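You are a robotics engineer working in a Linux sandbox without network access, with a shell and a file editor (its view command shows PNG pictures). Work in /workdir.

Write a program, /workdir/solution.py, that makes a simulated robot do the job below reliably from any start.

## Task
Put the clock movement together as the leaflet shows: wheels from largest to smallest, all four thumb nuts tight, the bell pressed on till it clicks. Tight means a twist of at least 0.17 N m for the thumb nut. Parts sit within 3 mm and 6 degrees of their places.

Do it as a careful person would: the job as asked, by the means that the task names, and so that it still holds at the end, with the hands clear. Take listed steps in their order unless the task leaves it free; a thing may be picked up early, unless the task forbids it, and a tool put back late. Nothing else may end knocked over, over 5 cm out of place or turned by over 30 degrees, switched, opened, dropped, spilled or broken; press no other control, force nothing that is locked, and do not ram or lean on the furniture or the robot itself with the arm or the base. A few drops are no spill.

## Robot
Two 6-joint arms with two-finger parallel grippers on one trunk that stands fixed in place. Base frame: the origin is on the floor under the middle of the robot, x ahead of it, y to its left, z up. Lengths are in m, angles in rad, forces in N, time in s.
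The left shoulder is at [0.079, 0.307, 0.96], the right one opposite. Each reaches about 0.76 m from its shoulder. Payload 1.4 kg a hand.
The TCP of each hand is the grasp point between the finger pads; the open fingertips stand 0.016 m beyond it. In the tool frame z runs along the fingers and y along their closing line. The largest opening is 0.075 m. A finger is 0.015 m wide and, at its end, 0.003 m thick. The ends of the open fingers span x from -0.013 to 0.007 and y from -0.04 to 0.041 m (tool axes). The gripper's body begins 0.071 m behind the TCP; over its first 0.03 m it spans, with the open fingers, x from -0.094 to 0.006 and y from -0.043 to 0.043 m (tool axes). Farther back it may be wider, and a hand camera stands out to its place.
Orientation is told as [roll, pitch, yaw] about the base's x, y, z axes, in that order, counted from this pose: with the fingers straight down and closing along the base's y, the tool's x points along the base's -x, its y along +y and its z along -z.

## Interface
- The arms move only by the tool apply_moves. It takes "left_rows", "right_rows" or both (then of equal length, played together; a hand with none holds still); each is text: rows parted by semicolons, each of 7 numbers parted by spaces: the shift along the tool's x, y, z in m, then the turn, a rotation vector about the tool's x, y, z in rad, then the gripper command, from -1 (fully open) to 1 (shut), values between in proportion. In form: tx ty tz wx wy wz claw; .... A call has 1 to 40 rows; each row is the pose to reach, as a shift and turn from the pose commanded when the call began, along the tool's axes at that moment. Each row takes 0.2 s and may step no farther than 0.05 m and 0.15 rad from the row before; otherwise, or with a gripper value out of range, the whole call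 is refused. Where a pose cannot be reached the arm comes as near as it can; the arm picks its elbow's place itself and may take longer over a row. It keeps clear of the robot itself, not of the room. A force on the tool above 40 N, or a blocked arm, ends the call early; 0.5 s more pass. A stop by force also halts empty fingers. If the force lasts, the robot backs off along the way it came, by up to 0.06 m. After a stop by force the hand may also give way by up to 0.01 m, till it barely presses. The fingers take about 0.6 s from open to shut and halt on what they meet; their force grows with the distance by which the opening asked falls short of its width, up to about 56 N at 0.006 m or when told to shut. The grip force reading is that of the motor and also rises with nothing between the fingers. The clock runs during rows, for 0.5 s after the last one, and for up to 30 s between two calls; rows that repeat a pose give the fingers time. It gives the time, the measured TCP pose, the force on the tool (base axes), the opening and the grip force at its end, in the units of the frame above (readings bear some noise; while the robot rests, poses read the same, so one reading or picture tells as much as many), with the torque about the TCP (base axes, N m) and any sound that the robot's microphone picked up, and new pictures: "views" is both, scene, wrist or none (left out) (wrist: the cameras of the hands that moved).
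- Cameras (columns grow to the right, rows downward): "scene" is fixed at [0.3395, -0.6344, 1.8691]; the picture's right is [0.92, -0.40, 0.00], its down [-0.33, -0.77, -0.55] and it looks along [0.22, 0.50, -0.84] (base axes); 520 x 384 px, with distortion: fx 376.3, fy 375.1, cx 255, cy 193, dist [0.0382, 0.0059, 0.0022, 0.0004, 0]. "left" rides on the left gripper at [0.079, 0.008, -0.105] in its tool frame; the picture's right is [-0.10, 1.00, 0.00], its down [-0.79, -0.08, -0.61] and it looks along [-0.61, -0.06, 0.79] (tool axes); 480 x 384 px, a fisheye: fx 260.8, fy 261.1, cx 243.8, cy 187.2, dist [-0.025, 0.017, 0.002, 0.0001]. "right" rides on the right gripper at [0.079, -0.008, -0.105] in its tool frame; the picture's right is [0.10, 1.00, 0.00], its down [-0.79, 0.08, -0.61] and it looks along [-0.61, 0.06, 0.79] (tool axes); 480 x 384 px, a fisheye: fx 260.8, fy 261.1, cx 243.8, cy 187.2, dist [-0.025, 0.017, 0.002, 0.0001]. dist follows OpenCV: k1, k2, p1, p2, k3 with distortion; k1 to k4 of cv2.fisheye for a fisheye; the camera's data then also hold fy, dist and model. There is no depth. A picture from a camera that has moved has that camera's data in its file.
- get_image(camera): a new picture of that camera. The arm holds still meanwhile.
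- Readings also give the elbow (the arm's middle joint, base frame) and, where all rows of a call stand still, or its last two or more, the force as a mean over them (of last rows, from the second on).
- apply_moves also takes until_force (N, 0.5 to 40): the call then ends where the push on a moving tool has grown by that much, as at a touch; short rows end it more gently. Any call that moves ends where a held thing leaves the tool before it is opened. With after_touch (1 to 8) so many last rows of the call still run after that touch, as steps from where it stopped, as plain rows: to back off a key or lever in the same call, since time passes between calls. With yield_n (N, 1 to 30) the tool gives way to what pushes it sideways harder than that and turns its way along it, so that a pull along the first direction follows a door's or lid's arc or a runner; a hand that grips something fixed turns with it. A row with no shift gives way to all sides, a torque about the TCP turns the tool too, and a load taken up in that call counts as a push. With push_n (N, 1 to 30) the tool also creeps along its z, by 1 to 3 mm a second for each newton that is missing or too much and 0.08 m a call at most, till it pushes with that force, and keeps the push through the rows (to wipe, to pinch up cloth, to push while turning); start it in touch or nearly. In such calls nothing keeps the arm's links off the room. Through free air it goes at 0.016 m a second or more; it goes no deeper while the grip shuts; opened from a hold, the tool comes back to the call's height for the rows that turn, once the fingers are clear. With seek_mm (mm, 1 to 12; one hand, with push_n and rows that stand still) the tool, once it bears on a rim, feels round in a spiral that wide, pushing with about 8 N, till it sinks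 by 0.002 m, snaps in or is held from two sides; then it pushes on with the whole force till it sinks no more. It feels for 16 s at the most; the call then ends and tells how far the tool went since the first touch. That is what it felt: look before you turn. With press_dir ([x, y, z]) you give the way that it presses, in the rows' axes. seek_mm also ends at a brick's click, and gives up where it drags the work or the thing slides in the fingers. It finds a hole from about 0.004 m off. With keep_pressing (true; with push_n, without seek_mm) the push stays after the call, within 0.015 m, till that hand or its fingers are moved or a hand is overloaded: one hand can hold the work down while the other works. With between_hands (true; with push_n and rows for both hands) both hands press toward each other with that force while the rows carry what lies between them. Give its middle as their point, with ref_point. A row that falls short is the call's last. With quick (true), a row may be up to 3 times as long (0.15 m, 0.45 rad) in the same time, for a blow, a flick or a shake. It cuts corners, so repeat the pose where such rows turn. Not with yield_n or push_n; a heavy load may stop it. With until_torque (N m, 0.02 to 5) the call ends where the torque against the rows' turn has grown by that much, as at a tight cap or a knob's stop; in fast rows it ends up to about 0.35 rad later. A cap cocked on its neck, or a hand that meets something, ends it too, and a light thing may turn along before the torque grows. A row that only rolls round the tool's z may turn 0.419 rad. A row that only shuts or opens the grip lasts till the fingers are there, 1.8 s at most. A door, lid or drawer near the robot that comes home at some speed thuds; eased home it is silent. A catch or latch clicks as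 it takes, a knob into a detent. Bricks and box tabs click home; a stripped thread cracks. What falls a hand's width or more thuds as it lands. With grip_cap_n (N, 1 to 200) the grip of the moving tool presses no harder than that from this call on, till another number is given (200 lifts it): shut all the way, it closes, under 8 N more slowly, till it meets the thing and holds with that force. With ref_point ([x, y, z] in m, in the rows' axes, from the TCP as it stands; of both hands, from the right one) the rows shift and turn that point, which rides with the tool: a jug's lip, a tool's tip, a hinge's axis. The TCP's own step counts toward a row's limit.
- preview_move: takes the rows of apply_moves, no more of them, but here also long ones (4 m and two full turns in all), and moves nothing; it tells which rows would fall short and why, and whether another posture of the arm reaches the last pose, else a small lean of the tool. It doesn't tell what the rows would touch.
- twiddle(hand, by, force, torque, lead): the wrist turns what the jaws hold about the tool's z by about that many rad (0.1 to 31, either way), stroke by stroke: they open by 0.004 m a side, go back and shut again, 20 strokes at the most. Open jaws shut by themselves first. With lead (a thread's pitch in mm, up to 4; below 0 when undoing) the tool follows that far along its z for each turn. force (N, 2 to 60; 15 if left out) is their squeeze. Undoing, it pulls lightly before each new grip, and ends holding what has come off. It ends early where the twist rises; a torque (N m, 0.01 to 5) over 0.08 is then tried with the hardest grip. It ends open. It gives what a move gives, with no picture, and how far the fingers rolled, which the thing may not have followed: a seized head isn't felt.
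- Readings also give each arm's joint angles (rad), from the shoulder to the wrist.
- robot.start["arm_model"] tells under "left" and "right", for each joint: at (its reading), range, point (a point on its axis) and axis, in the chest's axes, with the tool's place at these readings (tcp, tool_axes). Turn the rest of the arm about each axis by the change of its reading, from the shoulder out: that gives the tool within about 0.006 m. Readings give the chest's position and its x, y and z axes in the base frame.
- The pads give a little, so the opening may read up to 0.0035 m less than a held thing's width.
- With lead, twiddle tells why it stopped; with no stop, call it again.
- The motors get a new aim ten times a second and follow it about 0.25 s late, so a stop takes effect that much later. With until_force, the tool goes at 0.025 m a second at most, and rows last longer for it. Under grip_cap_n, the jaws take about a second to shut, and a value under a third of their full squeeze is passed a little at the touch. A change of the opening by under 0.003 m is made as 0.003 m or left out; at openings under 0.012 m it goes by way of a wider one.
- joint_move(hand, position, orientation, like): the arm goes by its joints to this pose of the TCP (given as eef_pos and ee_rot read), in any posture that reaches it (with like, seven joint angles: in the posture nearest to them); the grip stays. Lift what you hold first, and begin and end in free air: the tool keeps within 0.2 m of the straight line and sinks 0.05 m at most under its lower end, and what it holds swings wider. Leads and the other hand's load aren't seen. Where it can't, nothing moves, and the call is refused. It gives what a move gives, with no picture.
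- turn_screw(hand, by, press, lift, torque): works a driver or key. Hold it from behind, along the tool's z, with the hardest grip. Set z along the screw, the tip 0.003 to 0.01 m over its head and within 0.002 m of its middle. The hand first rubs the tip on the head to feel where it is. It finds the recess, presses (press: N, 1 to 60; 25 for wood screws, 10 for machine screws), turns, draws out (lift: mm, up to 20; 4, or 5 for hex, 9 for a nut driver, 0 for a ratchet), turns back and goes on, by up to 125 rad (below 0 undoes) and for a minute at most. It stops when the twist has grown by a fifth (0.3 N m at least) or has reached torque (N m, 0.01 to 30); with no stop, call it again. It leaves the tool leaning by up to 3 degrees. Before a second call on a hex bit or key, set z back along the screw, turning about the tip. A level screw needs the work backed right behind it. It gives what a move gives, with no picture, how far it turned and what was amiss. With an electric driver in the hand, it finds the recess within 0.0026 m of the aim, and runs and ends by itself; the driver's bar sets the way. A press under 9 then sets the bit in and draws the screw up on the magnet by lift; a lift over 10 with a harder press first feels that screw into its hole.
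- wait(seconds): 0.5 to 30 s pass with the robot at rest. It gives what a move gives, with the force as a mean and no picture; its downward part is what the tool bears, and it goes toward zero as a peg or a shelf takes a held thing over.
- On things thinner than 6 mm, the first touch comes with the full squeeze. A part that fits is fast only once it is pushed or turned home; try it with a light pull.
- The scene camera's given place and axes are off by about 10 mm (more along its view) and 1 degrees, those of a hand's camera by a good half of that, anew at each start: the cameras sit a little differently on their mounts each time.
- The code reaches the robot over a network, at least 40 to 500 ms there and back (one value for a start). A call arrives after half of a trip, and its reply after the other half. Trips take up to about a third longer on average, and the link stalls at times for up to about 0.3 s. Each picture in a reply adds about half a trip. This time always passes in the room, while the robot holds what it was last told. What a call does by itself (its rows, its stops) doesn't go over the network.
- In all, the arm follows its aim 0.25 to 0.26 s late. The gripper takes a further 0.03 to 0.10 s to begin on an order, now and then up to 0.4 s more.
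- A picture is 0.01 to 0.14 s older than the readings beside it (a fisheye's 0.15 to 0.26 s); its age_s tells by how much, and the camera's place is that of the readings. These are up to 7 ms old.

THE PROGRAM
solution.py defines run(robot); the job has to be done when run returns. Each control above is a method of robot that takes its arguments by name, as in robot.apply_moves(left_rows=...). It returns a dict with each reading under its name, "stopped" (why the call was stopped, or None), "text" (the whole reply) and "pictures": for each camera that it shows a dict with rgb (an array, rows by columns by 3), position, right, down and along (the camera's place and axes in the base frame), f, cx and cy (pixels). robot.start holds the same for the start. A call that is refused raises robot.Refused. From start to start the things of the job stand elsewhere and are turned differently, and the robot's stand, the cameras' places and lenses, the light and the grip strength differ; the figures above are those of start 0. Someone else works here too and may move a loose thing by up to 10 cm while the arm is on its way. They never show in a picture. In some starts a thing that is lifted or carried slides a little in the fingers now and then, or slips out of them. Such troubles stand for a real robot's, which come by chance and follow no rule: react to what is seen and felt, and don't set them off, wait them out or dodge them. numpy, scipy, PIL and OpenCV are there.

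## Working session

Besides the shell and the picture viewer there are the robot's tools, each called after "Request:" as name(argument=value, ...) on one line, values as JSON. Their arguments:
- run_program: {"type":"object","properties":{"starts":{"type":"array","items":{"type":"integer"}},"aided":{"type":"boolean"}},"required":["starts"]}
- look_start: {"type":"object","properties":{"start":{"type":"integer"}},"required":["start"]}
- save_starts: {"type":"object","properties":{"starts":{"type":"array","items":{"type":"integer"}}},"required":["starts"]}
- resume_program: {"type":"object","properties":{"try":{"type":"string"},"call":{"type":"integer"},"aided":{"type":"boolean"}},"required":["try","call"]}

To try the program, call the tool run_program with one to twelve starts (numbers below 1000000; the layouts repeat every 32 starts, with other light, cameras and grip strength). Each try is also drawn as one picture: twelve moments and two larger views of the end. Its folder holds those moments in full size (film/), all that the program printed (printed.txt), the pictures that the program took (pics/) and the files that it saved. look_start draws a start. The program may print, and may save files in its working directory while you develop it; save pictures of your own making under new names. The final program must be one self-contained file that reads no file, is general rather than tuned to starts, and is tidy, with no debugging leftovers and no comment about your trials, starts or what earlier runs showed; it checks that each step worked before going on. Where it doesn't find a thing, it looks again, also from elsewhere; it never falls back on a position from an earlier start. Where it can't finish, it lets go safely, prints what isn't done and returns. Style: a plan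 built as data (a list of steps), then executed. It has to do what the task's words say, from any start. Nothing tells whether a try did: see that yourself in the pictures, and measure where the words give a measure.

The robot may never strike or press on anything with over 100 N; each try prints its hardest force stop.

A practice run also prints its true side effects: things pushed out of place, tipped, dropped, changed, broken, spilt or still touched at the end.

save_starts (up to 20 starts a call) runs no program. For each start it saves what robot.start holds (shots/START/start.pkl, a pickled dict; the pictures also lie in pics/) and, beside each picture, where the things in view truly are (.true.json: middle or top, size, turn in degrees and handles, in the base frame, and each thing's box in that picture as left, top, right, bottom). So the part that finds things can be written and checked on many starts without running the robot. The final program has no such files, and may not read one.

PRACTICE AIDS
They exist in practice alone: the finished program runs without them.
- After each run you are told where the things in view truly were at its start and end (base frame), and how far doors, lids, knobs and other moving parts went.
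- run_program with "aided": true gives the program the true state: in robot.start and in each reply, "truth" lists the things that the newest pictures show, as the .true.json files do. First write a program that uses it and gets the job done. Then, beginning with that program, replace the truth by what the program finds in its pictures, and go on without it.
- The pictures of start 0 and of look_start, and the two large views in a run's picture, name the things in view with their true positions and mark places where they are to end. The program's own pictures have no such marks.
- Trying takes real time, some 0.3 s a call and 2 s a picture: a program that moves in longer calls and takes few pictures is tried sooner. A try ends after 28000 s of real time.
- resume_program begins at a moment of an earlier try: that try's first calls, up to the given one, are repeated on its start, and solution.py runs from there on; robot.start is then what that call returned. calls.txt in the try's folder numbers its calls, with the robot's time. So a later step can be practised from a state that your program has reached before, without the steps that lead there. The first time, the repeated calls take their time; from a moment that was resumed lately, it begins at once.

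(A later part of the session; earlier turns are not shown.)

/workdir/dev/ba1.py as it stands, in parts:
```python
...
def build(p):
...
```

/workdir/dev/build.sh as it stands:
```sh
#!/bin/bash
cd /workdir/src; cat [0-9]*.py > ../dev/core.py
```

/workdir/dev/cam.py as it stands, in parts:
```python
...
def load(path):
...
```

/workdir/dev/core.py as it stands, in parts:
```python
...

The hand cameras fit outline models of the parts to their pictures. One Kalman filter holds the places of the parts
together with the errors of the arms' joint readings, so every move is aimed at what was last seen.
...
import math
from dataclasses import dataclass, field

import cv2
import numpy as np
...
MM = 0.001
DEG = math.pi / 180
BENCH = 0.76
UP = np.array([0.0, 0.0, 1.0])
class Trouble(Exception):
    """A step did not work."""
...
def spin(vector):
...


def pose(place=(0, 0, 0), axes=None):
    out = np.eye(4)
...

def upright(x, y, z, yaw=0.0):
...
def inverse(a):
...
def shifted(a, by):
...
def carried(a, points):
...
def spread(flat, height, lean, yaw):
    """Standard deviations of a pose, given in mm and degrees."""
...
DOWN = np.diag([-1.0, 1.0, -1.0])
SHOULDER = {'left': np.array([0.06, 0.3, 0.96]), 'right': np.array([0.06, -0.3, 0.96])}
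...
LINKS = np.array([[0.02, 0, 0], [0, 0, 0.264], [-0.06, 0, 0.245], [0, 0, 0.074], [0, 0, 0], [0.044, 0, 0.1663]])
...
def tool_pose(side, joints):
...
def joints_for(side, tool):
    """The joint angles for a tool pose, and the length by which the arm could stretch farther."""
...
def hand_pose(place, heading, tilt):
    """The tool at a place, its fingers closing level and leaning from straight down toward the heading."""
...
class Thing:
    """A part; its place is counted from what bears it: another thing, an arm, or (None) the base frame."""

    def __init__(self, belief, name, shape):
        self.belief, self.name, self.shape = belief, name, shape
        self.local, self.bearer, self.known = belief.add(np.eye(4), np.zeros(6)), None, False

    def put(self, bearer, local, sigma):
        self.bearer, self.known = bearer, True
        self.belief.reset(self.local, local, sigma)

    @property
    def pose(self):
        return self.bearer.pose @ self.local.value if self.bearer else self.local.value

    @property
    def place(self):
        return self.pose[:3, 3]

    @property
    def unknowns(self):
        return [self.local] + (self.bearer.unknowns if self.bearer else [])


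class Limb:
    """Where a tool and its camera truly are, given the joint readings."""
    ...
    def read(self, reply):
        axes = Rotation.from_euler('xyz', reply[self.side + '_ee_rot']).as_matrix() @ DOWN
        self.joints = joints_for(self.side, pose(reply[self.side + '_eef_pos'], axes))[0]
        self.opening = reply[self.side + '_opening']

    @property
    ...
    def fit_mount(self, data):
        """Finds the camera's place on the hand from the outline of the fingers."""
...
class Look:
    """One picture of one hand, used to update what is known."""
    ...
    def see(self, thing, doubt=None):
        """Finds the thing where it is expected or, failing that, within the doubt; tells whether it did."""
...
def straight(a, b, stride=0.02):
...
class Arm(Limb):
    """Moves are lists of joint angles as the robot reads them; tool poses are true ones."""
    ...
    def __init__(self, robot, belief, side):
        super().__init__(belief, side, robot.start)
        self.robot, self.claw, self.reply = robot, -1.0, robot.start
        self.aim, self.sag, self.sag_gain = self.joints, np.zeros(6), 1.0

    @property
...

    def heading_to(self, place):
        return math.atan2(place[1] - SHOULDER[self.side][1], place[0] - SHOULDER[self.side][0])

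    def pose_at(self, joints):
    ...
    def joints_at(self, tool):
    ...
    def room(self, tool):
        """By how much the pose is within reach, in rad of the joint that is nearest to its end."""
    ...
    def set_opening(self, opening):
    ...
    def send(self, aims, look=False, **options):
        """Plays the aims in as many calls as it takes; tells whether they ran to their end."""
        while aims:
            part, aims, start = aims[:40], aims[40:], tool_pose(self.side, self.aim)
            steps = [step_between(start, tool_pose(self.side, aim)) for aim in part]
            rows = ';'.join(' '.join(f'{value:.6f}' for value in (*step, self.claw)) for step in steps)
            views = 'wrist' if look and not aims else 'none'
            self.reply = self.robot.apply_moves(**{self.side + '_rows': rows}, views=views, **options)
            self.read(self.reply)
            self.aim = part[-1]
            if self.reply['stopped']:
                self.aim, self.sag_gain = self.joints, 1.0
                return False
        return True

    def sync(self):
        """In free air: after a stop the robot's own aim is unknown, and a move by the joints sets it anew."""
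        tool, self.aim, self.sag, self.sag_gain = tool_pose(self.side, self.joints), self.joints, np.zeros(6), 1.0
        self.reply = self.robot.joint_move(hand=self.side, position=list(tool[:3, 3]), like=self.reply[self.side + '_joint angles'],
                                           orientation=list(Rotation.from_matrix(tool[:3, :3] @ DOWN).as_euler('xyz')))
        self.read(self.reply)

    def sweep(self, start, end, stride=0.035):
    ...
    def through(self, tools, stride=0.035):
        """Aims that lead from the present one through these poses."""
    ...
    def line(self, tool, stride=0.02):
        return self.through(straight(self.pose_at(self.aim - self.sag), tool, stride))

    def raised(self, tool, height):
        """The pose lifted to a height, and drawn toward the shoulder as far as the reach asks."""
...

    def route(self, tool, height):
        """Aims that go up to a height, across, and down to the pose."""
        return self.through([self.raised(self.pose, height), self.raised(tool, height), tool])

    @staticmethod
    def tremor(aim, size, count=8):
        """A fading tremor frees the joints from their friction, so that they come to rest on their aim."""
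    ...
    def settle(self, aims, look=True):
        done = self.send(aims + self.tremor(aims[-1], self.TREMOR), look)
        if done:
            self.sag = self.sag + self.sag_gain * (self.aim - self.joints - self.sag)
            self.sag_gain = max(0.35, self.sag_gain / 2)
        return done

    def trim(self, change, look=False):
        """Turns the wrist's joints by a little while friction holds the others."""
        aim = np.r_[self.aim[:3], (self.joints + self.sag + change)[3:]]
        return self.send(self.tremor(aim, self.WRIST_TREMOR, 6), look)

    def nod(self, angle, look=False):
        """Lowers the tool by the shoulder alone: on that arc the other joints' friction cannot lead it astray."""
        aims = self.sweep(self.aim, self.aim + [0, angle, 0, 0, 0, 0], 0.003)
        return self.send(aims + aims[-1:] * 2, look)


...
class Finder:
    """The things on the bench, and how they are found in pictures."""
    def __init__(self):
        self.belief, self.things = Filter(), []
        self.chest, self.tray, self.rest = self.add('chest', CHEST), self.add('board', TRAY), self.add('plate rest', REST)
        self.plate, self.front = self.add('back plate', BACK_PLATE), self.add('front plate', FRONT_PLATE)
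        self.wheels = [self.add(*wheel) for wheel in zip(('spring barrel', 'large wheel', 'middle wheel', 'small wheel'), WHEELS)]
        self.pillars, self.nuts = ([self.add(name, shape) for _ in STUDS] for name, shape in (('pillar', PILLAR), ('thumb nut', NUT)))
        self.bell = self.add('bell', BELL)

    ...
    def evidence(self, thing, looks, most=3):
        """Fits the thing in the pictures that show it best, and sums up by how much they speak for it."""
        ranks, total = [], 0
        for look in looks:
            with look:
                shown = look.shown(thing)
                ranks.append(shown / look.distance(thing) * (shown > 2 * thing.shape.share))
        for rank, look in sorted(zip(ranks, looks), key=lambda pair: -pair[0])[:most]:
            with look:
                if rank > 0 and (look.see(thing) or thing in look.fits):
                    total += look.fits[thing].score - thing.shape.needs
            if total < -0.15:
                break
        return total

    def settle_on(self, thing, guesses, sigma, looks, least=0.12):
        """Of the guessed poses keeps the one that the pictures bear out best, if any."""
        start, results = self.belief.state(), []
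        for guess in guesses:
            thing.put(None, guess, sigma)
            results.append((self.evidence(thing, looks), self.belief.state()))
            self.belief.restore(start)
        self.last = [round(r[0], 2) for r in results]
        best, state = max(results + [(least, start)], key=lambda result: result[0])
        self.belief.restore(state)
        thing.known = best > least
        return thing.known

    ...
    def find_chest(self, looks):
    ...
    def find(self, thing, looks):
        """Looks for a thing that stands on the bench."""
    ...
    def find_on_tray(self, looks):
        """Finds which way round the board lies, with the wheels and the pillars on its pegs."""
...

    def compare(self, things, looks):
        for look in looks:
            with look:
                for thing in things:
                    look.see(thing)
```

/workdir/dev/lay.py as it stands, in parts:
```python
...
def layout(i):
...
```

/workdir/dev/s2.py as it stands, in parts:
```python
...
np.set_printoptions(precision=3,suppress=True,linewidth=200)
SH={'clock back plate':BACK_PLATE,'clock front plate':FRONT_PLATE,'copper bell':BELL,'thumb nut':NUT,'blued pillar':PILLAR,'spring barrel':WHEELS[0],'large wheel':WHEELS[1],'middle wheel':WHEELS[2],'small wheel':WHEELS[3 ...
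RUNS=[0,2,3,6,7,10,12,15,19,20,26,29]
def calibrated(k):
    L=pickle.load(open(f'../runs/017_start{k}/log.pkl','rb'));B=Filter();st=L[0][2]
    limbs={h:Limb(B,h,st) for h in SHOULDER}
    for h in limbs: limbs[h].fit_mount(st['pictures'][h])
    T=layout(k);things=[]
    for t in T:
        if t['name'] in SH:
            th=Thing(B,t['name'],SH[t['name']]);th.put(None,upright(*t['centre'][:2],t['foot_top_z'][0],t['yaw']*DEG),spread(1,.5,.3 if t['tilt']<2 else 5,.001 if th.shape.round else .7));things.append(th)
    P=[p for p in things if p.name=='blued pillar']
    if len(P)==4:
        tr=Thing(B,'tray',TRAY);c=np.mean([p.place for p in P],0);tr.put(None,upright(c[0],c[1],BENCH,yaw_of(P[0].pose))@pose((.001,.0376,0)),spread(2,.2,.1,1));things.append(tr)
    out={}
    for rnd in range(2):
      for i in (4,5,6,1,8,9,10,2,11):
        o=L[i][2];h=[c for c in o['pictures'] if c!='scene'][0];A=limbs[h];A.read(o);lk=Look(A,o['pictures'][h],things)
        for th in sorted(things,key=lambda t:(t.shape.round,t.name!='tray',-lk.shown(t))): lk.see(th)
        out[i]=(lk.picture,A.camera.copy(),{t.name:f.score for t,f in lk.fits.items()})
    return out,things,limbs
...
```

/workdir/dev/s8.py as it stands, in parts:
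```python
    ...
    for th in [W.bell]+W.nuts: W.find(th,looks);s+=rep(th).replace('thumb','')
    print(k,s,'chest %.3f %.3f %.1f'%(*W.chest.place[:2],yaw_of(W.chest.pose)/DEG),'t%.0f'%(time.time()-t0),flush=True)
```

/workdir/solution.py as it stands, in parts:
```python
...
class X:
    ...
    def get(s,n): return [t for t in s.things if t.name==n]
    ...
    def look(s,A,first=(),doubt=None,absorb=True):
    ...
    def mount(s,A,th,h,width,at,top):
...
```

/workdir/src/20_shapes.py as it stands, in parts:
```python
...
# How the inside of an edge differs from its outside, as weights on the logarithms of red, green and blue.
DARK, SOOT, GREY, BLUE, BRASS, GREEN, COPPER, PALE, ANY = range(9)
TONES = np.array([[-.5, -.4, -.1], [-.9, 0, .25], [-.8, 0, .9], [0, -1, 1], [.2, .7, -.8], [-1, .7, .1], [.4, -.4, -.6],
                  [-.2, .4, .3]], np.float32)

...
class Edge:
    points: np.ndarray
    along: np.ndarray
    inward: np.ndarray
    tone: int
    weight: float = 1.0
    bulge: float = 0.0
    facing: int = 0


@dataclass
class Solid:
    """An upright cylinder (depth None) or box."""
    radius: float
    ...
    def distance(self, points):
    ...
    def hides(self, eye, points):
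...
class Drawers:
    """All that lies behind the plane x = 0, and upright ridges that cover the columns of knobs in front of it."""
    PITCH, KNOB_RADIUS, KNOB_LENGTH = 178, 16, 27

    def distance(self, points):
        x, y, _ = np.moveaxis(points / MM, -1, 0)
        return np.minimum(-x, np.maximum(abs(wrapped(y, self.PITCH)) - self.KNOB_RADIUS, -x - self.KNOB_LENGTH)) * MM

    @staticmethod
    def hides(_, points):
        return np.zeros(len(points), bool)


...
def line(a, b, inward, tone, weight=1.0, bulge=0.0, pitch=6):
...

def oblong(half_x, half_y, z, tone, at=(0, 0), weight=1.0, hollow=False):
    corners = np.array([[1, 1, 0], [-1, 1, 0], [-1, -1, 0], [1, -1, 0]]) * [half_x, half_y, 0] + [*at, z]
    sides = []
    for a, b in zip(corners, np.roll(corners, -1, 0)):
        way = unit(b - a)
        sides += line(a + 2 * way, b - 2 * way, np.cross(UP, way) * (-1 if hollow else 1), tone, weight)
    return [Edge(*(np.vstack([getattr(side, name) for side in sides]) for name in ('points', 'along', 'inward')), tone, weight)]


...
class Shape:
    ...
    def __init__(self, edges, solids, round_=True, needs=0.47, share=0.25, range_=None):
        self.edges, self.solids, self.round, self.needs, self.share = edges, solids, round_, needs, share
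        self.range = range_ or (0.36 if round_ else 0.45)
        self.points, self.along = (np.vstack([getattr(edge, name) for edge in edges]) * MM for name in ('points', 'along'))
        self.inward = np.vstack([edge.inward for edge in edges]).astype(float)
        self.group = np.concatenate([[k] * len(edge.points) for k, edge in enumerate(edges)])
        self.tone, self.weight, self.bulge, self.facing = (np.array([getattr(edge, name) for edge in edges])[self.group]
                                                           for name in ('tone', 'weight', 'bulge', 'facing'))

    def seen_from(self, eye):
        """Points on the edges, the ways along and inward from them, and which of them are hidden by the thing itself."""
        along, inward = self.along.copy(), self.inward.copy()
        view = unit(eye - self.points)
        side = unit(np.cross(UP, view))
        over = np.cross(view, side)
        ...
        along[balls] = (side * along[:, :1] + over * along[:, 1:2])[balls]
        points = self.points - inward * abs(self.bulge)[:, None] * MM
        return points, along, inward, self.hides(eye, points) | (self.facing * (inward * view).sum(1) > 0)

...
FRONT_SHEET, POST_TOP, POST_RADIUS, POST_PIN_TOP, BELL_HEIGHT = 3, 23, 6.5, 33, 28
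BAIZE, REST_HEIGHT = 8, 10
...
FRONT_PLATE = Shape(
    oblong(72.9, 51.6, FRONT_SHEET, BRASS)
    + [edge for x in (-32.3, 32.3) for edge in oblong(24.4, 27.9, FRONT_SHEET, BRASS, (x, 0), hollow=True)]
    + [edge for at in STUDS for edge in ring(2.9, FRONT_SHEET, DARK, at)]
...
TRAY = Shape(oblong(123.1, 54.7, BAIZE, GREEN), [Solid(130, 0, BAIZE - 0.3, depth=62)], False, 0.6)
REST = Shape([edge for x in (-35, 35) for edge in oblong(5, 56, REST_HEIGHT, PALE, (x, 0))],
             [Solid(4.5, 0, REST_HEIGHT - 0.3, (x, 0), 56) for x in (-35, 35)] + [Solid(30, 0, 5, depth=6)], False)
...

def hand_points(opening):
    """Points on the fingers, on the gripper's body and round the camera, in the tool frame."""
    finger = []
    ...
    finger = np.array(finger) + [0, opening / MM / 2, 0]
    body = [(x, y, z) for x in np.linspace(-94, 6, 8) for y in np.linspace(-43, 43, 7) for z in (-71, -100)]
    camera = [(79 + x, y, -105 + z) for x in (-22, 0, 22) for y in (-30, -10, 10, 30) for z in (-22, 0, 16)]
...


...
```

```bash
cd /workdir/src; python - <<'E'
s=open('20_shapes.py').read()
s=s.replace("""DARK, SOOT, GREY, BLUE, BRASS, GREEN, COPPER, PALE, ANY = range(9)
TONES = np.array([[-.5, -.4, -.1], [-.9, 0, .25], [-.8, 0, .9], [0, -1, 1], [.2, .7, -.8], [-1, .7, .1], [.4, -.4, -.6],
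                  [-.2, .4, .3]], np.float32)""","""DARK, SOOT, GREY, BLUE, BRASS, MIRROR, GREEN, COPPER, PALE, ANY = range(10)
TONES = np.array([[-.5, -.4, -.1], [-.9, 0, .25], [-.8, 0, .9], [0, -1, 1], [.2, .7, -.8], [.35, 1.15, -2], [-1, .7, .1],
                  [.4, -.4, -.6], [-.2, .4, .3]], np.float32)""")
s=s.replace("""    facing: int = 0


@dataclass
class Solid""","""    facing: int = 0
    drop: float = 0.0


@dataclass
class Solid""")
s=s.replace("def oblong(half_x, half_y, z, tone, at=(0, 0), weight=1.0, hollow=False):\n","def oblong(half_x, half_y, z, tone, at=(0, 0), hollow=False, drop=0.0):\n    \"\"\"A level rectangle; where its side face shows, the outline lies lower by the drop.\"\"\"\n")
s=s.replace("np.cross(UP, way) * (-1 if hollow else 1), tone, weight)","np.cross(UP, way) * (-1 if hollow else 1), tone)")
s=s.replace("for name in ('points', 'along', 'inward')), tone, weight)]","for name in ('points', 'along', 'inward')), tone, drop=drop)]")
s=s.replace("""        self.tone, self.weight, self.bulge, self.facing = (np.array([getattr(edge, name) for edge in edges])[self.group]
                                                           for name in ('tone', 'weight', 'bulge', 'facing'))""","""        self.tone, self.weight, self.bulge, self.facing, self.drop = (
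            np.array([getattr(edge, name) for edge in edges])[self.group] for name in ('tone', 'weight', 'bulge', 'facing', 'drop'))""")
s=s.replace("""        points = self.points - inward * abs(self.bulge)[:, None] * MM
        return points, along, inward, self.hides(eye, points) | (self.facing * (inward * view).sum(1) > 0)""","""        away = (inward * view).sum(1)
        points = self.points - (inward * abs(self.bulge)[:, None] + UP * (self.drop * (away < 0))[:, None]) * MM
        return points, along, inward, self.hides(eye, points) | (self.facing * away > 0)""")
s=s.replace("""    oblong(72.9, 51.6, FRONT_SHEET, BRASS)
    + [edge for x in (-32.3, 32.3) for edge in oblong(24.4, 27.9, FRONT_SHEET, BRASS, (x, 0), hollow=True)]""","""    oblong(72.6, 51.4, FRONT_SHEET, MIRROR, drop=FRONT_SHEET)
    + [edge for x in (-32.3, 32.3) for edge in oblong(24.7, 28.2, FRONT_SHEET, MIRROR, (x, 0), True, FRONT_SHEET)]""")
s=s.replace("oblong(5, 56, REST_HEIGHT, PALE, (x, 0))","oblong(5, 56, REST_HEIGHT, PALE, (x, 0), drop=REST_HEIGHT)")
open('20_shapes.py','w').write(s)
E
cd ../dev; ./build.sh; cat > s12.py <<'E'
import pickle,sys,time
from core import *
from lay import layout
from s2 import SH
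out={}
for k in range(int(sys.argv[1]),int(sys.argv[2])):
    st=pickle.load(open(f'../shots/{k}/start.pkl','rb'));W=Finder();T=layout(k)
    limbs={h:Limb(W.belief,h,st) for h in SHOULDER};looks=[]
    for h,A in limbs.items(): A.fit_mount(st['pictures'][h]);A.reply=st;looks.append(Look(A,W.things))
    P=[t for t in T if t['name']=='blued pillar'];c=np.mean([p['centre'] for p in P],0)
    W.tray.put(None,upright(c[0],c[1],BENCH,P[0]['yaw']*DEG)@pose((.001,.0376,0)),spread(2,.2,.1,1))
    for th,n in ((W.plate,'clock back plate'),(W.front,'clock front plate'),(W.rest,'plate rest')):
        for t in T:
            if t['name']==n: th.put(None,upright(*t['centre'][:2],t['foot_top_z'][0],t['yaw']*DEG),spread(1,.5,.3,.7))
    W.compare([W.tray,W.rest,W.plate,W.front],looks);W.find_chest(looks)
    print(k,'%.3f %.3f'%tuple(W.chest.place[:2]),max(W.last),'rest',W.rest.known and W.rest.place[:2].round(3),len(T),flush=True)
E
export OMP_NUM_THREADS=1 OPENBLAS_NUM_THREADS=1; (python s12.py 0 16 > ../tmp/a.txt 2>&1 & python s12.py 16 32 > ../tmp/b.txt 2>&1; wait); cat ../tmp/a.txt ../tmp/b.txt
```

```text
0 0.648 -0.131 0.22 rest [ 0.488 -0.305] 16
1 0.600 -0.030 0.4 rest False 16
2 0.600 -0.030 0.14 rest [ 0.438 -0.311] 16
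3 0.000 0.000 0 rest False 16
4 0.647 -0.169 0.44 rest [ 0.384 -0.322] 16
5 0.600 -0.030 0.58 rest [ 0.357 -0.177] 16
6 0.600 -0.030 0.42 rest [ 0.389 -0.155] 16
7 0.650 -0.030 0.18 rest [ 0.438 -0.305] 16
8 0.000 0.000 0 rest [ 0.44  -0.163] 16
9 0.650 -0.150 0.68 rest False 16
10 0.000 0.000 0 rest [ 0.538 -0.205] 16
11 0.603 -0.116 0.76 rest [ 0.44  -0.208] 16
12 0.589 -0.157 0.26 rest [ 0.339 -0.106] 16
13 0.655 -0.098 0.37 rest [ 0.438 -0.205] 16
14 0.000 0.000 0 rest [ 0.485 -0.262] 16
15 0.600 -0.030 0.65 rest False 16
16 0.000 0.000 0 rest [ 0.451 -0.319] 16
17 0.600 -0.030 0.26 rest [ 0.412 -0.288] 16
18 0.633 -0.031 0.78 rest False 16
19 0.600 -0.030 0.35 rest [ 0.389 -0.305] 16
20 0.700 -0.030 0.26 rest False 16
21 0.652 -0.000 0.52 rest False 15
22 0.000 0.000 0 rest False 16
23 0.635 -0.080 0.69 rest [ 0.388 -0.204] 16
24 0.634 -0.080 0.38 rest [ 0.387 -0.204] 16
25 0.640 -0.157 0.36 rest False 16
26 0.638 -0.130 0.4 rest [ 0.388 -0.255] 16
27 0.650 -0.150 0.2 rest [ 0.417 -0.326] 16
28 0.000 0.000 0.02 rest False 16
29 0.000 0.000 0 rest [ 0.432 -0.135] 16
30 0.000 0.000 0.12 rest False 16
31 0.631 -0.130 0.46 rest [ 0.422 -0.263] 16
```

```bash
cd /workdir/src; python - <<'E'
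s=open('55_find.py').read()
s=s.replace("""                if rank > 0 and (look.see(thing) or thing in look.fits):
                    total += look.fits[thing].score - thing.shape.needs
""","""                if rank > 0 and (look.see(thing) or thing in look.fits):
                    fit = look.fits[thing]
                    total += min(fit.score - thing.shape.needs, fit.good)
""")
s=s.replace("""        self.last = [round(r[0], 2) for r in results]
""","")
s=s.replace("""    def compare(self, things, looks):""","""    @staticmethod
    def compare(things, looks):""")
open('55_find.py','w').write(s)

s=open('40_belief.py').read()
s=s.replace("""        self.joints = joints_for(self.side, pose(reply[self.side + '_eef_pos'], axes))[0]
        self.opening = reply[self.side + '_opening']
""","""        self.joints = joints_for(self.side, pose(reply[self.side + '_eef_pos'], axes))[0]
        self.reply, self.opening = reply, reply[self.side + '_opening']
""")
open('40_belief.py','w').write(s)

s=open('50_arm.py').read()
s=s.replace("""        self.robot, self.claw, self.reply = robot, -1.0, robot.start
        self.aim, self.sag, self.sag_gain = self.joints, np.zeros(6), 1.0
""","""        self.robot, self.claw, self.held, self.parked, self.synced = robot, -1.0, None, False, False
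        self.aim, self.sag, self.sag_gain = self.joints, np.zeros(6), 1.0
""")
s=s.replace("""    def heading_to(self, place):""","""    @property
    def aimed(self):
        \"\"\"Where the present aim would take the tool in free air.\"\"\"
        return self.pose_at(self.aim - self.sag)

    def distance_to(self, place):
        return np.linalg.norm((place - SHOULDER[self.side])[:2])

    def heading_to(self, place):""")
s=s.replace("""            self.reply = self.robot.apply_moves(**{self.side + '_rows': rows}, views=views, **options)
            self.read(self.reply)
            self.aim = part[-1]
            if self.reply['stopped']:
                self.aim, self.sag_gain = self.joints, 1.0
                return False
        return True
""","""            self.read(self.robot.apply_moves(**{self.side + '_rows': rows}, views=views, **options))
            self.aim, self.parked = part[-1], False
            if self.reply['stopped']:
                self.aim, self.sag_gain, self.synced = self.joints + self.sag, 1.0, False
                return False
        return True

    def move(self, aims, look=False, **options):
        if not self.send(aims, look, **options):
            raise Trouble(f'the {self.side} arm was stopped ({self.reply["stopped"]})')

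    def pause(self, rows, look=False):
        self.move([self.aim] * rows, look)
""")
s=s.replace("""        tool, self.aim, self.sag, self.sag_gain = tool_pose(self.side, self.joints), self.joints, np.zeros(6), 1.0
        self.reply = self.robot.joint_move(hand=self.side, position=list(tool[:3, 3]), like=self.reply[self.side + '_joint angles'],
                                           orientation=list(Rotation.from_matrix(tool[:3, :3] @ DOWN).as_euler('xyz')))
        self.read(self.reply)
""","""        tool = tool_pose(self.side, self.joints + self.sag)
        self.aim, self.sag_gain = self.joints + self.sag, 1.0
        self.read(self.robot.joint_move(hand=self.side, position=list(tool[:3, 3]), like=self.reply[self.side + '_joint angles'],
                                        orientation=list(Rotation.from_matrix(tool[:3, :3] @ DOWN).as_euler('xyz'))))
        self.synced = True
""")
s=s.replace("straight(self.pose_at(self.aim - self.sag), tool, stride)","straight(self.aimed, tool, stride)")
s=s.replace('''    def route(self, tool, height):
        """Aims that go up to a height, across, and down to the pose."""
        return self.through([self.raised(self.pose, height), self.raised(tool, height), tool])

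''','''    def lift(self, by, look=False):
        self.sag_gain = 1.0
        self.move(self.line(self.raised(self.pose, self.pose[2, 3] + by), 0.008), look)

''')
s=s.replace("""        done = self.send(aims + self.tremor(aims[-1], self.TREMOR), look)
        if done:
            self.sag = self.sag + self.sag_gain * (self.aim - self.joints - self.sag)
            self.sag_gain = max(0.35, self.sag_gain / 2)
        return done
""","""        self.move(aims + self.tremor(aims[-1], self.TREMOR), look)
        self.sag = self.sag + self.sag_gain * (self.aim - self.joints - self.sag)
        self.sag_gain = max(0.35, self.sag_gain / 2)
""")
s=s.replace("return self.send(self.tremor(aim, self.WRIST_TREMOR, 6), look)","self.move(self.tremor(aim, self.WRIST_TREMOR, 6), look)")
s=s.replace("return self.send(aims + aims[-1:] * 2, look)","self.move(aims + aims[-1:] * 2, look)")
open('50_arm.py','w').write(s)

s=open('20_shapes.py').read()
s=s.replace("for y in np.linspace(-43, 43, 7) for z in (-71, -100)]","for y in np.linspace(-43, 43, 7) for z in (-71, -115)]")
s=s.replace("def hand_points(opening):","@lru_cache\ndef hand_points(opening):")
open('20_shapes.py','w').write(s)
s=open('10_math.py').read()
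s=s.replace("from dataclasses import dataclass, field\n","from dataclasses import dataclass, field\nfrom functools import lru_cache\n")
open('10_math.py','w').write(s)
E
cat > 60_bench.py <<'E'
# ---------------------------------------------------------------- getting about over the bench, and looking

TRAVEL = 0.93
WIDE_OPEN = 0.075


class Bench(Finder):
    def __init__(self, robot):
        super().__init__()
        self.robot = robot
        self.left, self.right = self.arms = [Arm(robot, self.belief, side) for side in SHOULDER]

    @staticmethod
    def arm_points(arm, tool, opening):
        """Points on the hand and on the motor that stands out from the wrist."""
        joints = joints_for(arm.side, tool)[0]
        motor = carried(tool, -LINKS[5]) + spin(UP * joints[0]) @ spin((0, joints[1:4].sum(), 0)) @ [-0.036, 0, 0]
        return np.vstack([carried(tool, hand_points(round(opening, 3))), motor + [[0.045, 0, 0], [0.032, 0.032, 0], [0.032, -0.032, 0]]])

    def clearance(self, arm, tool, opening, but=()):
        """How far a hand in this pose keeps from the things, and (with some allowance) from the bench and the chest."""
        points = self.arm_points(arm, tool, opening)
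        gaps = [points[:, 2].min() - BENCH + 0.003]
        for thing in self.things:
            if thing.known and thing not in but and not isinstance(thing.bearer, Arm):
                near = points[points[:, 2] < BENCH + 0.13] if thing is not self.chest else points
                if len(near):
                    gaps.append(thing.shape.distance(carried(inverse(thing.pose), near)).min() - 0.006 * (thing is self.chest))
        return min(gaps)

    def off_the_chest(self, arm, tool):
        """The pose, drawn back so far that the arm and its load pass the knobs."""
        points = self.arm_points(arm, tool, WIDE_OPEN)
        if arm.held:
            points = np.vstack([points, carried(tool @ arm.held.local.value, arm.held.shape.points)])
        depth = carried(inverse(self.chest.pose), points)[:, 0].max() + Drawers.KNOB_LENGTH * MM + 0.02 if self.chest.known else 0
        return shifted(tool, [-max(0, depth), 0, 0])

    def route(self, arm, tool, height=TRAVEL):
        """Aims that go up to a height, across, and down to the pose; the other arm is sent out of the way first."""
        for other in self.arms:
            if other is not arm and not other.parked:
                self.park(other)
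        return self.way(arm, tool, height)

    def way(self, arm, tool, height):
        first, last = (arm.joints_at(arm.raised(end, height)) for end in (arm.aimed, tool))
        across = [arm.raised(arm.pose_at(joints), height) for joints in [first] + arm.sweep(first, last, 0.03)]
        return arm.through([self.off_the_chest(arm, via) for via in across] + [tool], 0.04)

    def park(self, arm):
        side = np.sign(SHOULDER[arm.side][1])
        arm.move(self.way(arm, hand_pose((0.25, 0.45 * side, 0.98), 0.6 * side, 0.1), TRAVEL + 0.02))
        arm.parked = True

    def vantage(self, arm, spot, height, turn):
        """The most upright pose at this height from which the hand's camera has a clear view of the spot."""
        for tilt in np.arange(4, 46, 2) * DEG:
            tool = hand_pose(UP * height, arm.heading_to(spot) + turn, tilt)
            camera = tool @ arm.mount.value
            sight = camera[:3, :3] @ [0, -0.25, 1]
            tool = shifted(tool, spot - camera[:3, 3] - sight * (spot[2] - camera[2, 3]) / sight[2])
            if arm.room(tool) > 0.08 and np.allclose(self.off_the_chest(arm, tool), tool):
                return tool
        return None

    def glance(self, arm):
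        if arm.side not in arm.reply['pictures']:
            arm.reply['pictures'] = self.robot.get_image(camera=arm.side)['pictures']
        return Look(arm, self.things)

    def view(self, arm, spot, height=TRAVEL, turn=0.0):
        """Goes to look at the spot; gives the picture in a list, which is empty where there is no vantage."""
        tool = self.vantage(arm, spot, height, turn)
        if tool is None:
            return []
        if not arm.held:
            arm.set_opening(WIDE_OPEN)
        aims = self.route(arm, tool, min(height, TRAVEL))
        arm.move(aims + aims[-1:] * 2, True)
        return [self.glance(arm)]

    def calibrate(self):
        """Sets each arm's aim and finds its camera's place on the hand."""
        for arm in self.arms:
            arm.sync()
            if not any(arm.fit_mount(self.robot.get_image(camera=arm.side)['pictures'][arm.side]) for _ in range(3)):
                print(f'The {arm.side} fingers are hard to make out; going by the given place of that camera.')

    def survey_chest(self):
        looks = []
        for heading in (0.25, 0.0, 0.5):
            for arm in self.arms:
                way = -heading * np.sign(SHOULDER[arm.side][1])
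                place = SHOULDER[arm.side] + [0.25 * math.cos(way), 0.25 * math.sin(way), 0.02]
                aims = self.way(arm, hand_pose(place, way, 25 * DEG), TRAVEL)
                arm.move(aims + aims[-1:] * 2, True)
                looks.append(self.glance(arm))
            if self.find_chest(looks):
                return looks
        raise Trouble('the chest of drawers was not found')

    def sweep_views(self, turn):
        """Pictures of the whole bench, each taken by the nearer hand."""
        looks = []
        for arm, ys in ((self.left, np.arange(0.4, -0.01, -0.1)), (self.right, np.arange(0.05, -0.56, -0.1))):
            for k, y in enumerate(ys):
                depth = (0.1, 0.22)[(k + (turn != 0)) % 2]
                looks += self.view(arm, np.array([self.chest.place[0] - depth, y, BENCH]), TRAVEL, turn)
        return looks

    def find_unknown(self, looks):
        large = [self.tray, self.front, self.plate, self.rest]
        for thing in large:
            if not thing.known and self.find(thing, looks) and thing is self.tray and not self.pillars[0].known:
                self.find_on_tray(looks)
        self.compare(large + [self.chest], looks)
        for thing in [self.bell] + self.nuts + self.wheels + self.pillars:
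            if not thing.known:
                self.find(thing, looks)

    def survey(self):
        looks = self.survey_chest()
        for turn in (0, 0.4, -0.4):
            looks += self.sweep_views(turn)
            self.find_unknown(looks)
            if all(thing.known for thing in self.things if thing is not self.rest):
                return
        if not self.plate.known:
            raise Trouble('the back plate was not found')


E
cd ../dev; cat > xlog.py <<'E'
import pickle,time
np.set_printoptions(precision=1,suppress=True,linewidth=220)
LOGF=open('log.txt','w')
def say(*a): print(*a,file=LOGF,flush=True)
class Log:
    def __init__(s,robot):
        s.r=robot;s.start=robot.start;s.Refused=robot.Refused;s.log=[('start',{},robot.start)];s.T=robot.start.get('truth',[]);s.fits={}
    def __getattr__(s,n):
        f=getattr(s.r,n)
        def g(**k):
            out=f(**k);s.log.append((n,k,out))
            if out.get('truth'): s.T=out['truth']
            if out.get('stopped') or out.get('heard'): say('  !!',len(s.log)-1,n,out.get('stopped'),out.get('heard'))
            return out
        return g
    def save(s): pickle.dump(s.log,open('log.pkl','wb'));pickle.dump(s.fits,open('fits.pkl','wb'))
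E
cat > x9.py <<'E'
def run(robot):
    r=Log(robot);W=Bench(r)
    try:
        W.calibrate();looks=W.survey_chest();say('chest',W.chest.place);looks+=W.sweep_views(0);W.park(W.right)
    finally: r.save()
E
cat > mk.sh <<'E'
#!/bin/bash
cd /workdir/dev; ./build.sh; cat core.py xlog.py "$@" > ../solution.py
E
./mk.sh x9.py; python -c "
import pickle,os
os.chdir('../tmp');exec(open('../solution.py').read())
L=pickle.load(open('../runs/017_start12/log.pkl','rb'));print([k for k in L[3][2]]);print(L[3][2]['pictures'])
L=pickle.load(open('../runs/015_start24/log.pkl','rb'));print([(n,list(o.keys())[-6:]) for n,k,o in L if n in('joint_move','get_image')][:3])
"
```

```text
['stopped', 'text', 'time', 'left_eef_pos', 'left_ee_rot', 'left_contact_force', 'left_mean force', 'left_ft_torque', 'left_opening', 'left_grasp_force', 'left_joint angles', 'left_elbow', 'right_eef_pos', 'right_ee_rot', 'right_contact_force', 'right_mean force', 'right_ft_torque', 'right_opening', 'right_grasp_force', 'right_joint angles', 'right_elbow', "right joints allow a turn about the tool's z of", 'chest position', 'chest axes', 'truth', 'pictures']
{'right': {'position': array([ 0.2, -0.4,  1.1]), 'right': array([ 0.4,  0.9, -0. ]), 'down': array([ 0.7, -0.3,  0.7]), 'along': array([ 0.6, -0.3, -0.7]), 'f': 260.8, 'cx': 243.8, 'cy': 187.2, 'fy': 261.1, 'dist': array([-0.,  0.,  0.,  0.]), 'model': 'fisheye', 'age_s': 0.217, 'rgb': array([[[0, 0, 0],
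        [1, 1, 1],
        [1, 0, 0],
        ...,
        [1, 1, 0],
        [0, 0, 0],
        [0, 0, 0]],

       [[0, 0, 0],
        [0, 0, 0],
        [0, 0, 0],
        ...,
        [0, 0, 0],
        [0, 0, 0],
        [0, 0, 0]],

       [[1, 1, 0],
        [0, 0, 0],
        [0, 0, 0],
        ...,
        [0, 0, 0],
        [0, 0, 0],
        [0, 0, 0]],

       ...,

       [[0, 0, 0],
        [1, 0, 0],
        [0, 0, 0],
        ...,
        [0, 0, 0],
        [0, 0, 0],
        [0, 0, 0]],

       [[0, 0, 0],
        [0, 0, 0],
        [0, 0, 0],
        ...,
        [0, 0, 0],
        [0, 0, 0],
        [0, 0, 0]],

       [[0, 0, 0],
        [0, 0, 0],
        [1, 1, 1],
        ...,
        [0, 0, 0],
        [1, 1, 1],
        [0, 0, 0]]], shape=(384, 480, 3), dtype=uint8)}}
[('get_image', ['stopped', 'text', 'taken', 'truth', 'pictures']), ('joint_move', ['right_joint angles', 'right_elbow', 'chest position', 'chest axes', 'truth', 'pictures']), ('joint_move', ['right_joint angles', 'right_elbow', 'chest position', 'chest axes', 'truth', 'pictures'])]
```

```bash
cd /workdir/dev; sed -i "s/if arm.side not in arm.reply\['pictures'\]:/if arm.side not in arm.reply.get('pictures', {}):/" ../src/60_bench.py; ./mk.sh x9.py
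```

```text
(no output)
```

Request:
run_program(starts=[32,34,35,42,51,52], aided=true)

```text
start 32: the program ran to its end; ended at 54 s after 21 calls; force stops 0; side effects: none; picture: runs/018_start32/film.png
truly, at the start (base frame, m): clock back plate middle [0.481, -0.107, 0.803], turned -97.0 degrees; spring barrel middle [0.542, 0.166, 0.788], turned -82.0 degrees; large wheel middle [0.532, 0.242, 0.788], turned -82.0 degrees; middle wheel middle [0.552, 0.094, 0.788], turned -82.0 degrees; small wheel middle [0.56, 0.031, 0.788], turned -82.0 degrees; blued pillar middle [0.467, 0.214, 0.789], turned -82.0 degrees; blued pillar middle [0.475, 0.158, 0.789], turned -82.0 degrees; blued pillar middle [0.482, 0.103, 0.789], turned -82.0 degrees; blued pillar middle [0.489, 0.047, 0.789], turned -82.0 degrees; clock front plate middle [0.473, -0.311, 0.786], turned -77.0 degrees; thumb nut middle [0.669, -0.17, 0.767], turned 143.0 degrees; thumb nut middle [0.535, -0.441, 0.767], turned 88.0 degrees; thumb nut middle [0.643, -0.503, 0.767], turned 34.0 degrees; thumb nut middle [0.591, -0.149, 0.767], turned 58.0 degrees; copper bell middle [0.665, -0.417, 0.774], turned -54.0 degrees; plate rest middle [0.488, -0.305, 0.765], turned -90.0 degrees
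truly, at the end (base frame, m): clock back plate middle [0.481, -0.107, 0.803], turned -97.0 degrees; spring barrel middle [0.542, 0.166, 0.788], turned -82.0 degrees; large wheel middle [0.532, 0.242, 0.788], turned -82.0 degrees; middle wheel middle [0.552, 0.094, 0.788], turned -82.0 degrees; small wheel middle [0.56, 0.031, 0.788], turned -82.0 degrees; blued pillar middle [0.467, 0.214, 0.789], turned -82.0 degrees; blued pillar middle [0.475, 0.158, 0.789], turned -82.0 degrees; blued pillar middle [0.482, 0.103, 0.789], turned -82.0 degrees; blued pillar middle [0.489, 0.047, 0.789], turned -82.0 degrees; clock front plate middle [0.473, -0.311, 0.786], turned -77.0 degrees; thumb nut middle [0.669, -0.17, 0.767], turned 143.0 degrees; thumb nut middle [0.535, -0.441, 0.767], turned 88.0 degrees; thumb nut middle [0.643, -0.503, 0.767], turned 34.0 degrees; thumb nut middle [0.591, -0.149, 0.767], turned 58.0 degrees; copper bell middle [0.665, -0.417, 0.774], turned -54.0 degrees; plate rest middle [0.488, -0.305, 0.765], turned -90.0 degrees

start 34: the program ran to its end; ended at 63 s after 21 calls; force stops 0; side effects: none; picture: runs/018_start34/film.png
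truly, at the start (base frame, m): clock back plate middle [0.603, -0.285, 0.803], turned 72.0 degrees; spring barrel middle [0.51, 0.157, 0.788], turned -92.0 degrees; large wheel middle [0.512, 0.234, 0.788], turned -92.0 degrees; middle wheel middle [0.508, 0.084, 0.788], turned -92.0 degrees; small wheel middle [0.507, 0.021, 0.788], turned -92.0 degrees; blued pillar middle [0.444, 0.216, 0.789], turned -92.0 degrees; blued pillar middle [0.442, 0.16, 0.789], turned -92.0 degrees; blued pillar middle [0.441, 0.104, 0.789], turned -92.0 degrees; blued pillar middle [0.439, 0.048, 0.789], turned -92.0 degrees; clock front plate middle [0.414, -0.305, 0.786], turned 104.0 degrees; thumb nut middle [0.528, -0.545, 0.767], turned 58.0 degrees; thumb nut middle [0.62, -0.485, 0.767], turned 56.0 degrees; thumb nut middle [0.47, -0.51, 0.767], turned 103.0 degrees; thumb nut middle [0.376, -0.45, 0.767], turned 109.0 degrees; copper bell middle [0.452, -0.442, 0.774], turned -145.0 degrees; green baize board middle [0.48, 0.13, 0.772], turned -92.0 degrees
truly, at the end (base frame, m): clock back plate middle [0.603, -0.285, 0.803], turned 72.0 degrees; spring barrel middle [0.51, 0.157, 0.788], turned -92.0 degrees; large wheel middle [0.512, 0.234, 0.788], turned -92.0 degrees; middle wheel middle [0.508, 0.084, 0.788], turned -92.0 degrees; small wheel middle [0.507, 0.021, 0.788], turned -92.0 degrees; blued pillar middle [0.444, 0.216, 0.789], turned -92.0 degrees; blued pillar middle [0.442, 0.16, 0.789], turned -92.0 degrees; blued pillar middle [0.441, 0.104, 0.789], turned -92.0 degrees; blued pillar middle [0.439, 0.048, 0.789], turned -92.0 degrees; clock front plate middle [0.414, -0.305, 0.786], turned 104.0 degrees; thumb nut middle [0.528, -0.545, 0.767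], turned 58.0 degrees; thumb nut middle [0.62, -0.485, 0.767], turned 56.0 degrees; thumb nut middle [0.47, -0.51, 0.767], turned 103.0 degrees; thumb nut middle [0.376, -0.45, 0.767], turned 109.0 degrees; copper bell middle [0.452, -0.442, 0.774], turned -145.0 degrees; plate rest middle [0.439, -0.31, 0.765], turned -90.0 degrees
truly, parts that move: sewing drawer number ten slides from 0 (shut) to 133 (open) mm: 0 at the start, 0 to 0 on the way, 0 at the end

start 35: the program ran to its end; ended at 54 s after 21 calls; force stops 0; side effects: none; picture: runs/018_start35/film.png
truly, at the start (base frame, m): clock back plate middle [0.516, 0.1, 0.803], turned -92.0 degrees; spring barrel middle [0.56, 0.373, 0.788], turned -94.0 degrees; large wheel middle [0.566, 0.45, 0.788], turned -94.0 degrees; middle wheel middle [0.555, 0.301, 0.788], turned -94.0 degrees; small wheel middle [0.55, 0.238, 0.788], turned -94.0 degrees; blued pillar middle [0.497, 0.436, 0.789], turned -94.0 degrees; blued pillar middle [0.493, 0.38, 0.789], turned -94.0 degrees; blued pillar middle [0.488, 0.324, 0.789], turned -94.0 degrees; blued pillar middle [0.484, 0.268, 0.789], turned -94.0 degrees; clock front plate middle [0.659, -0.081, 0.776], turned -88.0 degrees; thumb nut middle [0.628, -0.234, 0.767], turned -132.0 degrees; thumb nut middle [0.489, -0.175, 0.767], turned -3.0 degrees; thumb nut middle [0.55, -0.195, 0.767], turned 107.0 degrees; thumb nut middle [0.417, -0.256, 0.767], turned -116.0 degrees; copper bell middle [0.525, -0.305, 0.774], turned 26.0 degrees; green baize board middle [0.528, 0.348, 0.772], turned -94.0 degrees
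truly, at the end (base frame, m): clock back plate middle [0.516, 0.1, 0.803], turned -92.0 degrees; spring barrel middle [0.56, 0.373, 0.788], turned -94.0 degrees; large wheel middle [0.566, 0.45, 0.788], turned -94.0 degrees; middle wheel middle [0.555, 0.301, 0.788], turned -94.0 degrees; small wheel middle [0.55, 0.238, 0.788], turned -94.0 degrees; blued pillar middle [0.497, 0.436, 0.789], turned -94.0 degrees; blued pillar middle [0.493, 0.38, 0.789], turned -94.0 degrees; blued pillar middle [0.488, 0.324, 0.789], turned -94.0 degrees; blued pillar middle [0.484, 0.268, 0.789], turned -94.0 degrees; clock front plate middle [0.659, -0.081, 0.776], turned -88.0 degrees; thumb nut middle [0.628, -0.234, 0.767], turned -132.0 degrees; thumb nut middle [0.489, -0.175, 0.767], turned -3.0 degrees; thumb nut middle [0.55, -0.195, 0.767], turned 107.0 degrees; thumb nut middle [0.417, -0.256, 0.767], turned -116.0 degrees; copper bell middle [0.525, -0.305, 0.774], turned 26.0 degrees; green baize board middle [0.528, 0.348, 0.772], turned -94.0 degrees
truly, parts that move: sewing drawer number ten slides from 0 (shut) to 133 (open) mm: 0 at the start, 0 to 0 on the way, 0 at the end; desk fan speed dial turns from 0 (shut) to 120 (open) degrees: 0 at the start, 0 to 0 on the way, 0 at the end

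start 42: the program ran to its end; ended at 59 s after 21 calls; force stops 0; side effects: none; picture: runs/018_start42/film.png
truly, at the start (base frame, m): clock back plate middle [0.571, 0.012, 0.803], turned -171.0 degrees; spring barrel middle [0.565, 0.271, 0.788], turned -94.0 degrees; large wheel middle [0.57, 0.348, 0.788], turned -94.0 degrees; middle wheel middle [0.56, 0.198, 0.788], turned -94.0 degrees; small wheel middle [0.555, 0.136, 0.788], turned -94.0 degrees; blued pillar middle [0.501, 0.333, 0.789], turned -94.0 degrees; blued pillar middle [0.497, 0.277, 0.789], turned -94.0 degrees; blued pillar middle [0.493, 0.221, 0.789], turned -94.0 degrees; blued pillar middle [0.489, 0.165, 0.789], turned -94.0 degrees; clock front plate middle [0.653, -0.169, 0.782], turned -133.0 degrees; thumb nut middle [0.719, -0.342, 0.767], turned 89.0 degrees; thumb nut middle [0.573, -0.423, 0.767], turned 8.0 degrees; thumb nut middle [0.467, -0.105, 0.767], turned -143.0 degrees; thumb nut middle [0.521, -0.311, 0.767], turned 48.0 degrees; copper bell middle [0.541, -0.482, 0.774], turned 35.0 degrees; plate rest middle [0.538, -0.205, 0.765], turned -90.0 degrees
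truly, at the end (base frame, m): clock back plate middle [0.571, 0.012, 0.803], turned -171.0 degrees; spring barrel middle [0.565, 0.271, 0.788], turned -94.0 degrees; large wheel middle [0.57, 0.348, 0.788], turned -94.0 degrees; middle wheel middle [0.56, 0.198, 0.788], turned -94.0 degrees; small wheel middle [0.555, 0.136, 0.788], turned -94.0 degrees; blued pillar middle [0.501, 0.333, 0.789], turned -94.0 degrees; blued pillar middle [0.497, 0.277, 0.789], turned -94.0 degrees; blued pillar middle [0.493, 0.221, 0.789], turned -94.0 degrees; blued pillar middle [0.489, 0.165, 0.789], turned -94.0 degrees; clock front plate middle [0.653, -0.169, 0.782], turned -133.0 degrees; thumb nut middle [0.719, -0.342, 0.767], turned 89.0 degrees; thumb nut middle [0.573, -0.423, 0.767], turned 8.0 degrees; thumb nut middle [0.467, -0.105, 0.767], turned -143.0 degrees; thumb nut middle [0.521, -0.311, 0.767], turned 48.0 degrees; copper bell middle [0.541, -0.482, 0.774], turned 35.0 degrees; green baize board middle [0.533, 0.245, 0.772], turned -94.0 degrees
truly, parts that move: desk fan speed dial turns from 0 (shut) to 120 (open) degrees: 0 at the start, 0 to 0 on the way, 0 at the end

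start 51: the program ran to its end; ended at 61 s after 21 calls; force stops 0; side effects: none; picture: runs/018_start51/film.png
truly, at the start (base frame, m): clock back plate middle [0.424, -0.104, 0.803], turned -85.0 degrees; spring barrel middle [0.531, 0.16, 0.788], turned -103.0 degrees; large wheel middle [0.548, 0.235, 0.788], turned -103.0 degrees; middle wheel middle [0.514, 0.088, 0.788], turned -103.0 degrees; small wheel middle [0.5, 0.027, 0.788], turned -103.0 degrees; blued pillar middle [0.477, 0.23, 0.789], turned -103.0 degrees; blued pillar middle [0.465, 0.176, 0.789], turned -103.0 degrees; blued pillar middle [0.452, 0.121, 0.789], turned -103.0 degrees; blued pillar middle [0.439, 0.067, 0.789], turned -103.0 degrees; clock front plate middle [0.535, -0.289, 0.776], turned 74.0 degrees; thumb nut middle [0.338, -0.394, 0.767], turned 68.0 degrees; thumb nut middle [0.436, -0.442, 0.767], turned -81.0 degrees; thumb nut middle [0.324, -0.19, 0.767], turned -85.0 degrees; thumb nut middle [0.331, -0.475, 0.767], turned -101.0 degrees; copper bell middle [0.561, -0.453, 0.774], turned 145.0 degrees; plate rest middle [0.388, -0.305, 0.765], turned -90.0 degrees
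truly, at the end (base frame, m): clock back plate middle [0.424, -0.104, 0.803], turned -85.0 degrees; spring barrel middle [0.531, 0.16, 0.788], turned -103.0 degrees; large wheel middle [0.548, 0.235, 0.788], turned -103.0 degrees; middle wheel middle [0.514, 0.088, 0.788], turned -103.0 degrees; small wheel middle [0.5, 0.027, 0.788], turned -103.0 degrees; blued pillar middle [0.477, 0.23, 0.789], turned -103.0 degrees; blued pillar middle [0.465, 0.176, 0.789], turned -103.0 degrees; blued pillar middle [0.452, 0.121, 0.789], turned -103.0 degrees; blued pillar middle [0.439, 0.067, 0.789], turned -103.0 degrees; clock front plate middle [0.535, -0.289, 0.776], turned 74.0 degrees; thumb nut middle [0.338, -0.394, 0.767], turned 68.0 degrees; thumb nut middle [0.436, -0.442, 0.767], turned -81.0 degrees; thumb nut middle [0.324, -0.19, 0.767], turned -85.0 degrees; thumb nut middle [0.331, -0.475, 0.767], turned -101.0 degrees; copper bell middle [0.561, -0.453, 0.774], turned 145.0 degrees; plate rest middle [0.388, -0.305, 0.765], turned -90.0 degrees
truly, parts that move: sewing drawer number six slides from 0 (shut) to 133 (open) mm: 0 at the start, 0 to 0 on the way, 0 at the end; sewing drawer number eight slides from 0 (shut) to 133 (open) mm: 0 at the start, 0 to 0 on the way, 0 at the end; sewing drawer number ten slides from 0 (shut) to 133 (open) mm: 0 at the start, 0 to 0 on the way, 0 at the end

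start 52: the program ran to its end; ended at 59 s after 21 calls; force stops 0; side effects: none; picture: runs/018_start52/film.png
truly, at the start (base frame, m): clock back plate middle [0.643, -0.003, 0.803], turned -167.0 degrees; spring barrel middle [0.55, 0.25, 0.788], turned -98.0 degrees; large wheel middle [0.561, 0.327, 0.788], turned -98.0 degrees; middle wheel middle [0.54, 0.178, 0.788], turned -98.0 degrees; small wheel middle [0.532, 0.116, 0.788], turned -98.0 degrees; blued pillar middle [0.491, 0.316, 0.789], turned -98.0 degrees; blued pillar middle [0.483, 0.261, 0.789], turned -98.0 degrees; blued pillar middle [0.475, 0.205, 0.789], turned -98.0 degrees; blued pillar middle [0.468, 0.15, 0.789], turned -98.0 degrees; clock front plate middle [0.507, -0.201, 0.786], turned -96.0 degrees; thumb nut middle [0.547, -0.323, 0.767], turned 60.0 degrees; thumb nut middle [0.475, -0.409, 0.767], turned -80.0 degrees; thumb nut middle [0.666, -0.197, 0.767], turned 107.0 degrees; thumb nut middle [0.644, -0.403, 0.767], turned -177.0 degrees; copper bell middle [0.686, -0.137, 0.774], turned -98.0 degrees; plate rest middle [0.507, -0.201, 0.765], turned -96.0 degrees
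truly, at the end (base frame, m): clock back plate middle [0.643, -0.003, 0.803], turned -167.0 degrees; spring barrel middle [0.55, 0.25, 0.788], turned -98.0 degrees; large wheel middle [0.561, 0.327, 0.788], turned -98.0 degrees; middle wheel middle [0.54, 0.178, 0.788], turned -98.0 degrees; small wheel middle [0.532, 0.116, 0.788], turned -98.0 degrees; blued pillar middle [0.491, 0.316, 0.789], turned -98.0 degrees; blued pillar middle [0.483, 0.261, 0.789], turned -98.0 degrees; blued pillar middle [0.475, 0.205, 0.789], turned -98.0 degrees; blued pillar middle [0.468, 0.15, 0.789], turned -98.0 degrees; clock front plate middle [0.507, -0.201, 0.786], turned -96.0 degrees; thumb nut middle [0.547, -0.323, 0.767], turned 60.0 degrees; thumb nut middle [0.475, -0.409, 0.767], turned -80.0 degrees; thumb nut middle [0.666, -0.197, 0.767], turned 107.0 degrees; thumb nut middle [0.644, -0.403, 0.767], turned -177.0 degrees; copper bell middle [0.686, -0.137, 0.774], turned -98.0 degrees; plate rest middle [0.507, -0.201, 0.765], turned -96.0 degrees
truly, parts that move: sewing drawer number ten slides from 0 (shut) to 133 (open) mm: 0 at the start, 0 to 0 on the way, 0 at the end
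```

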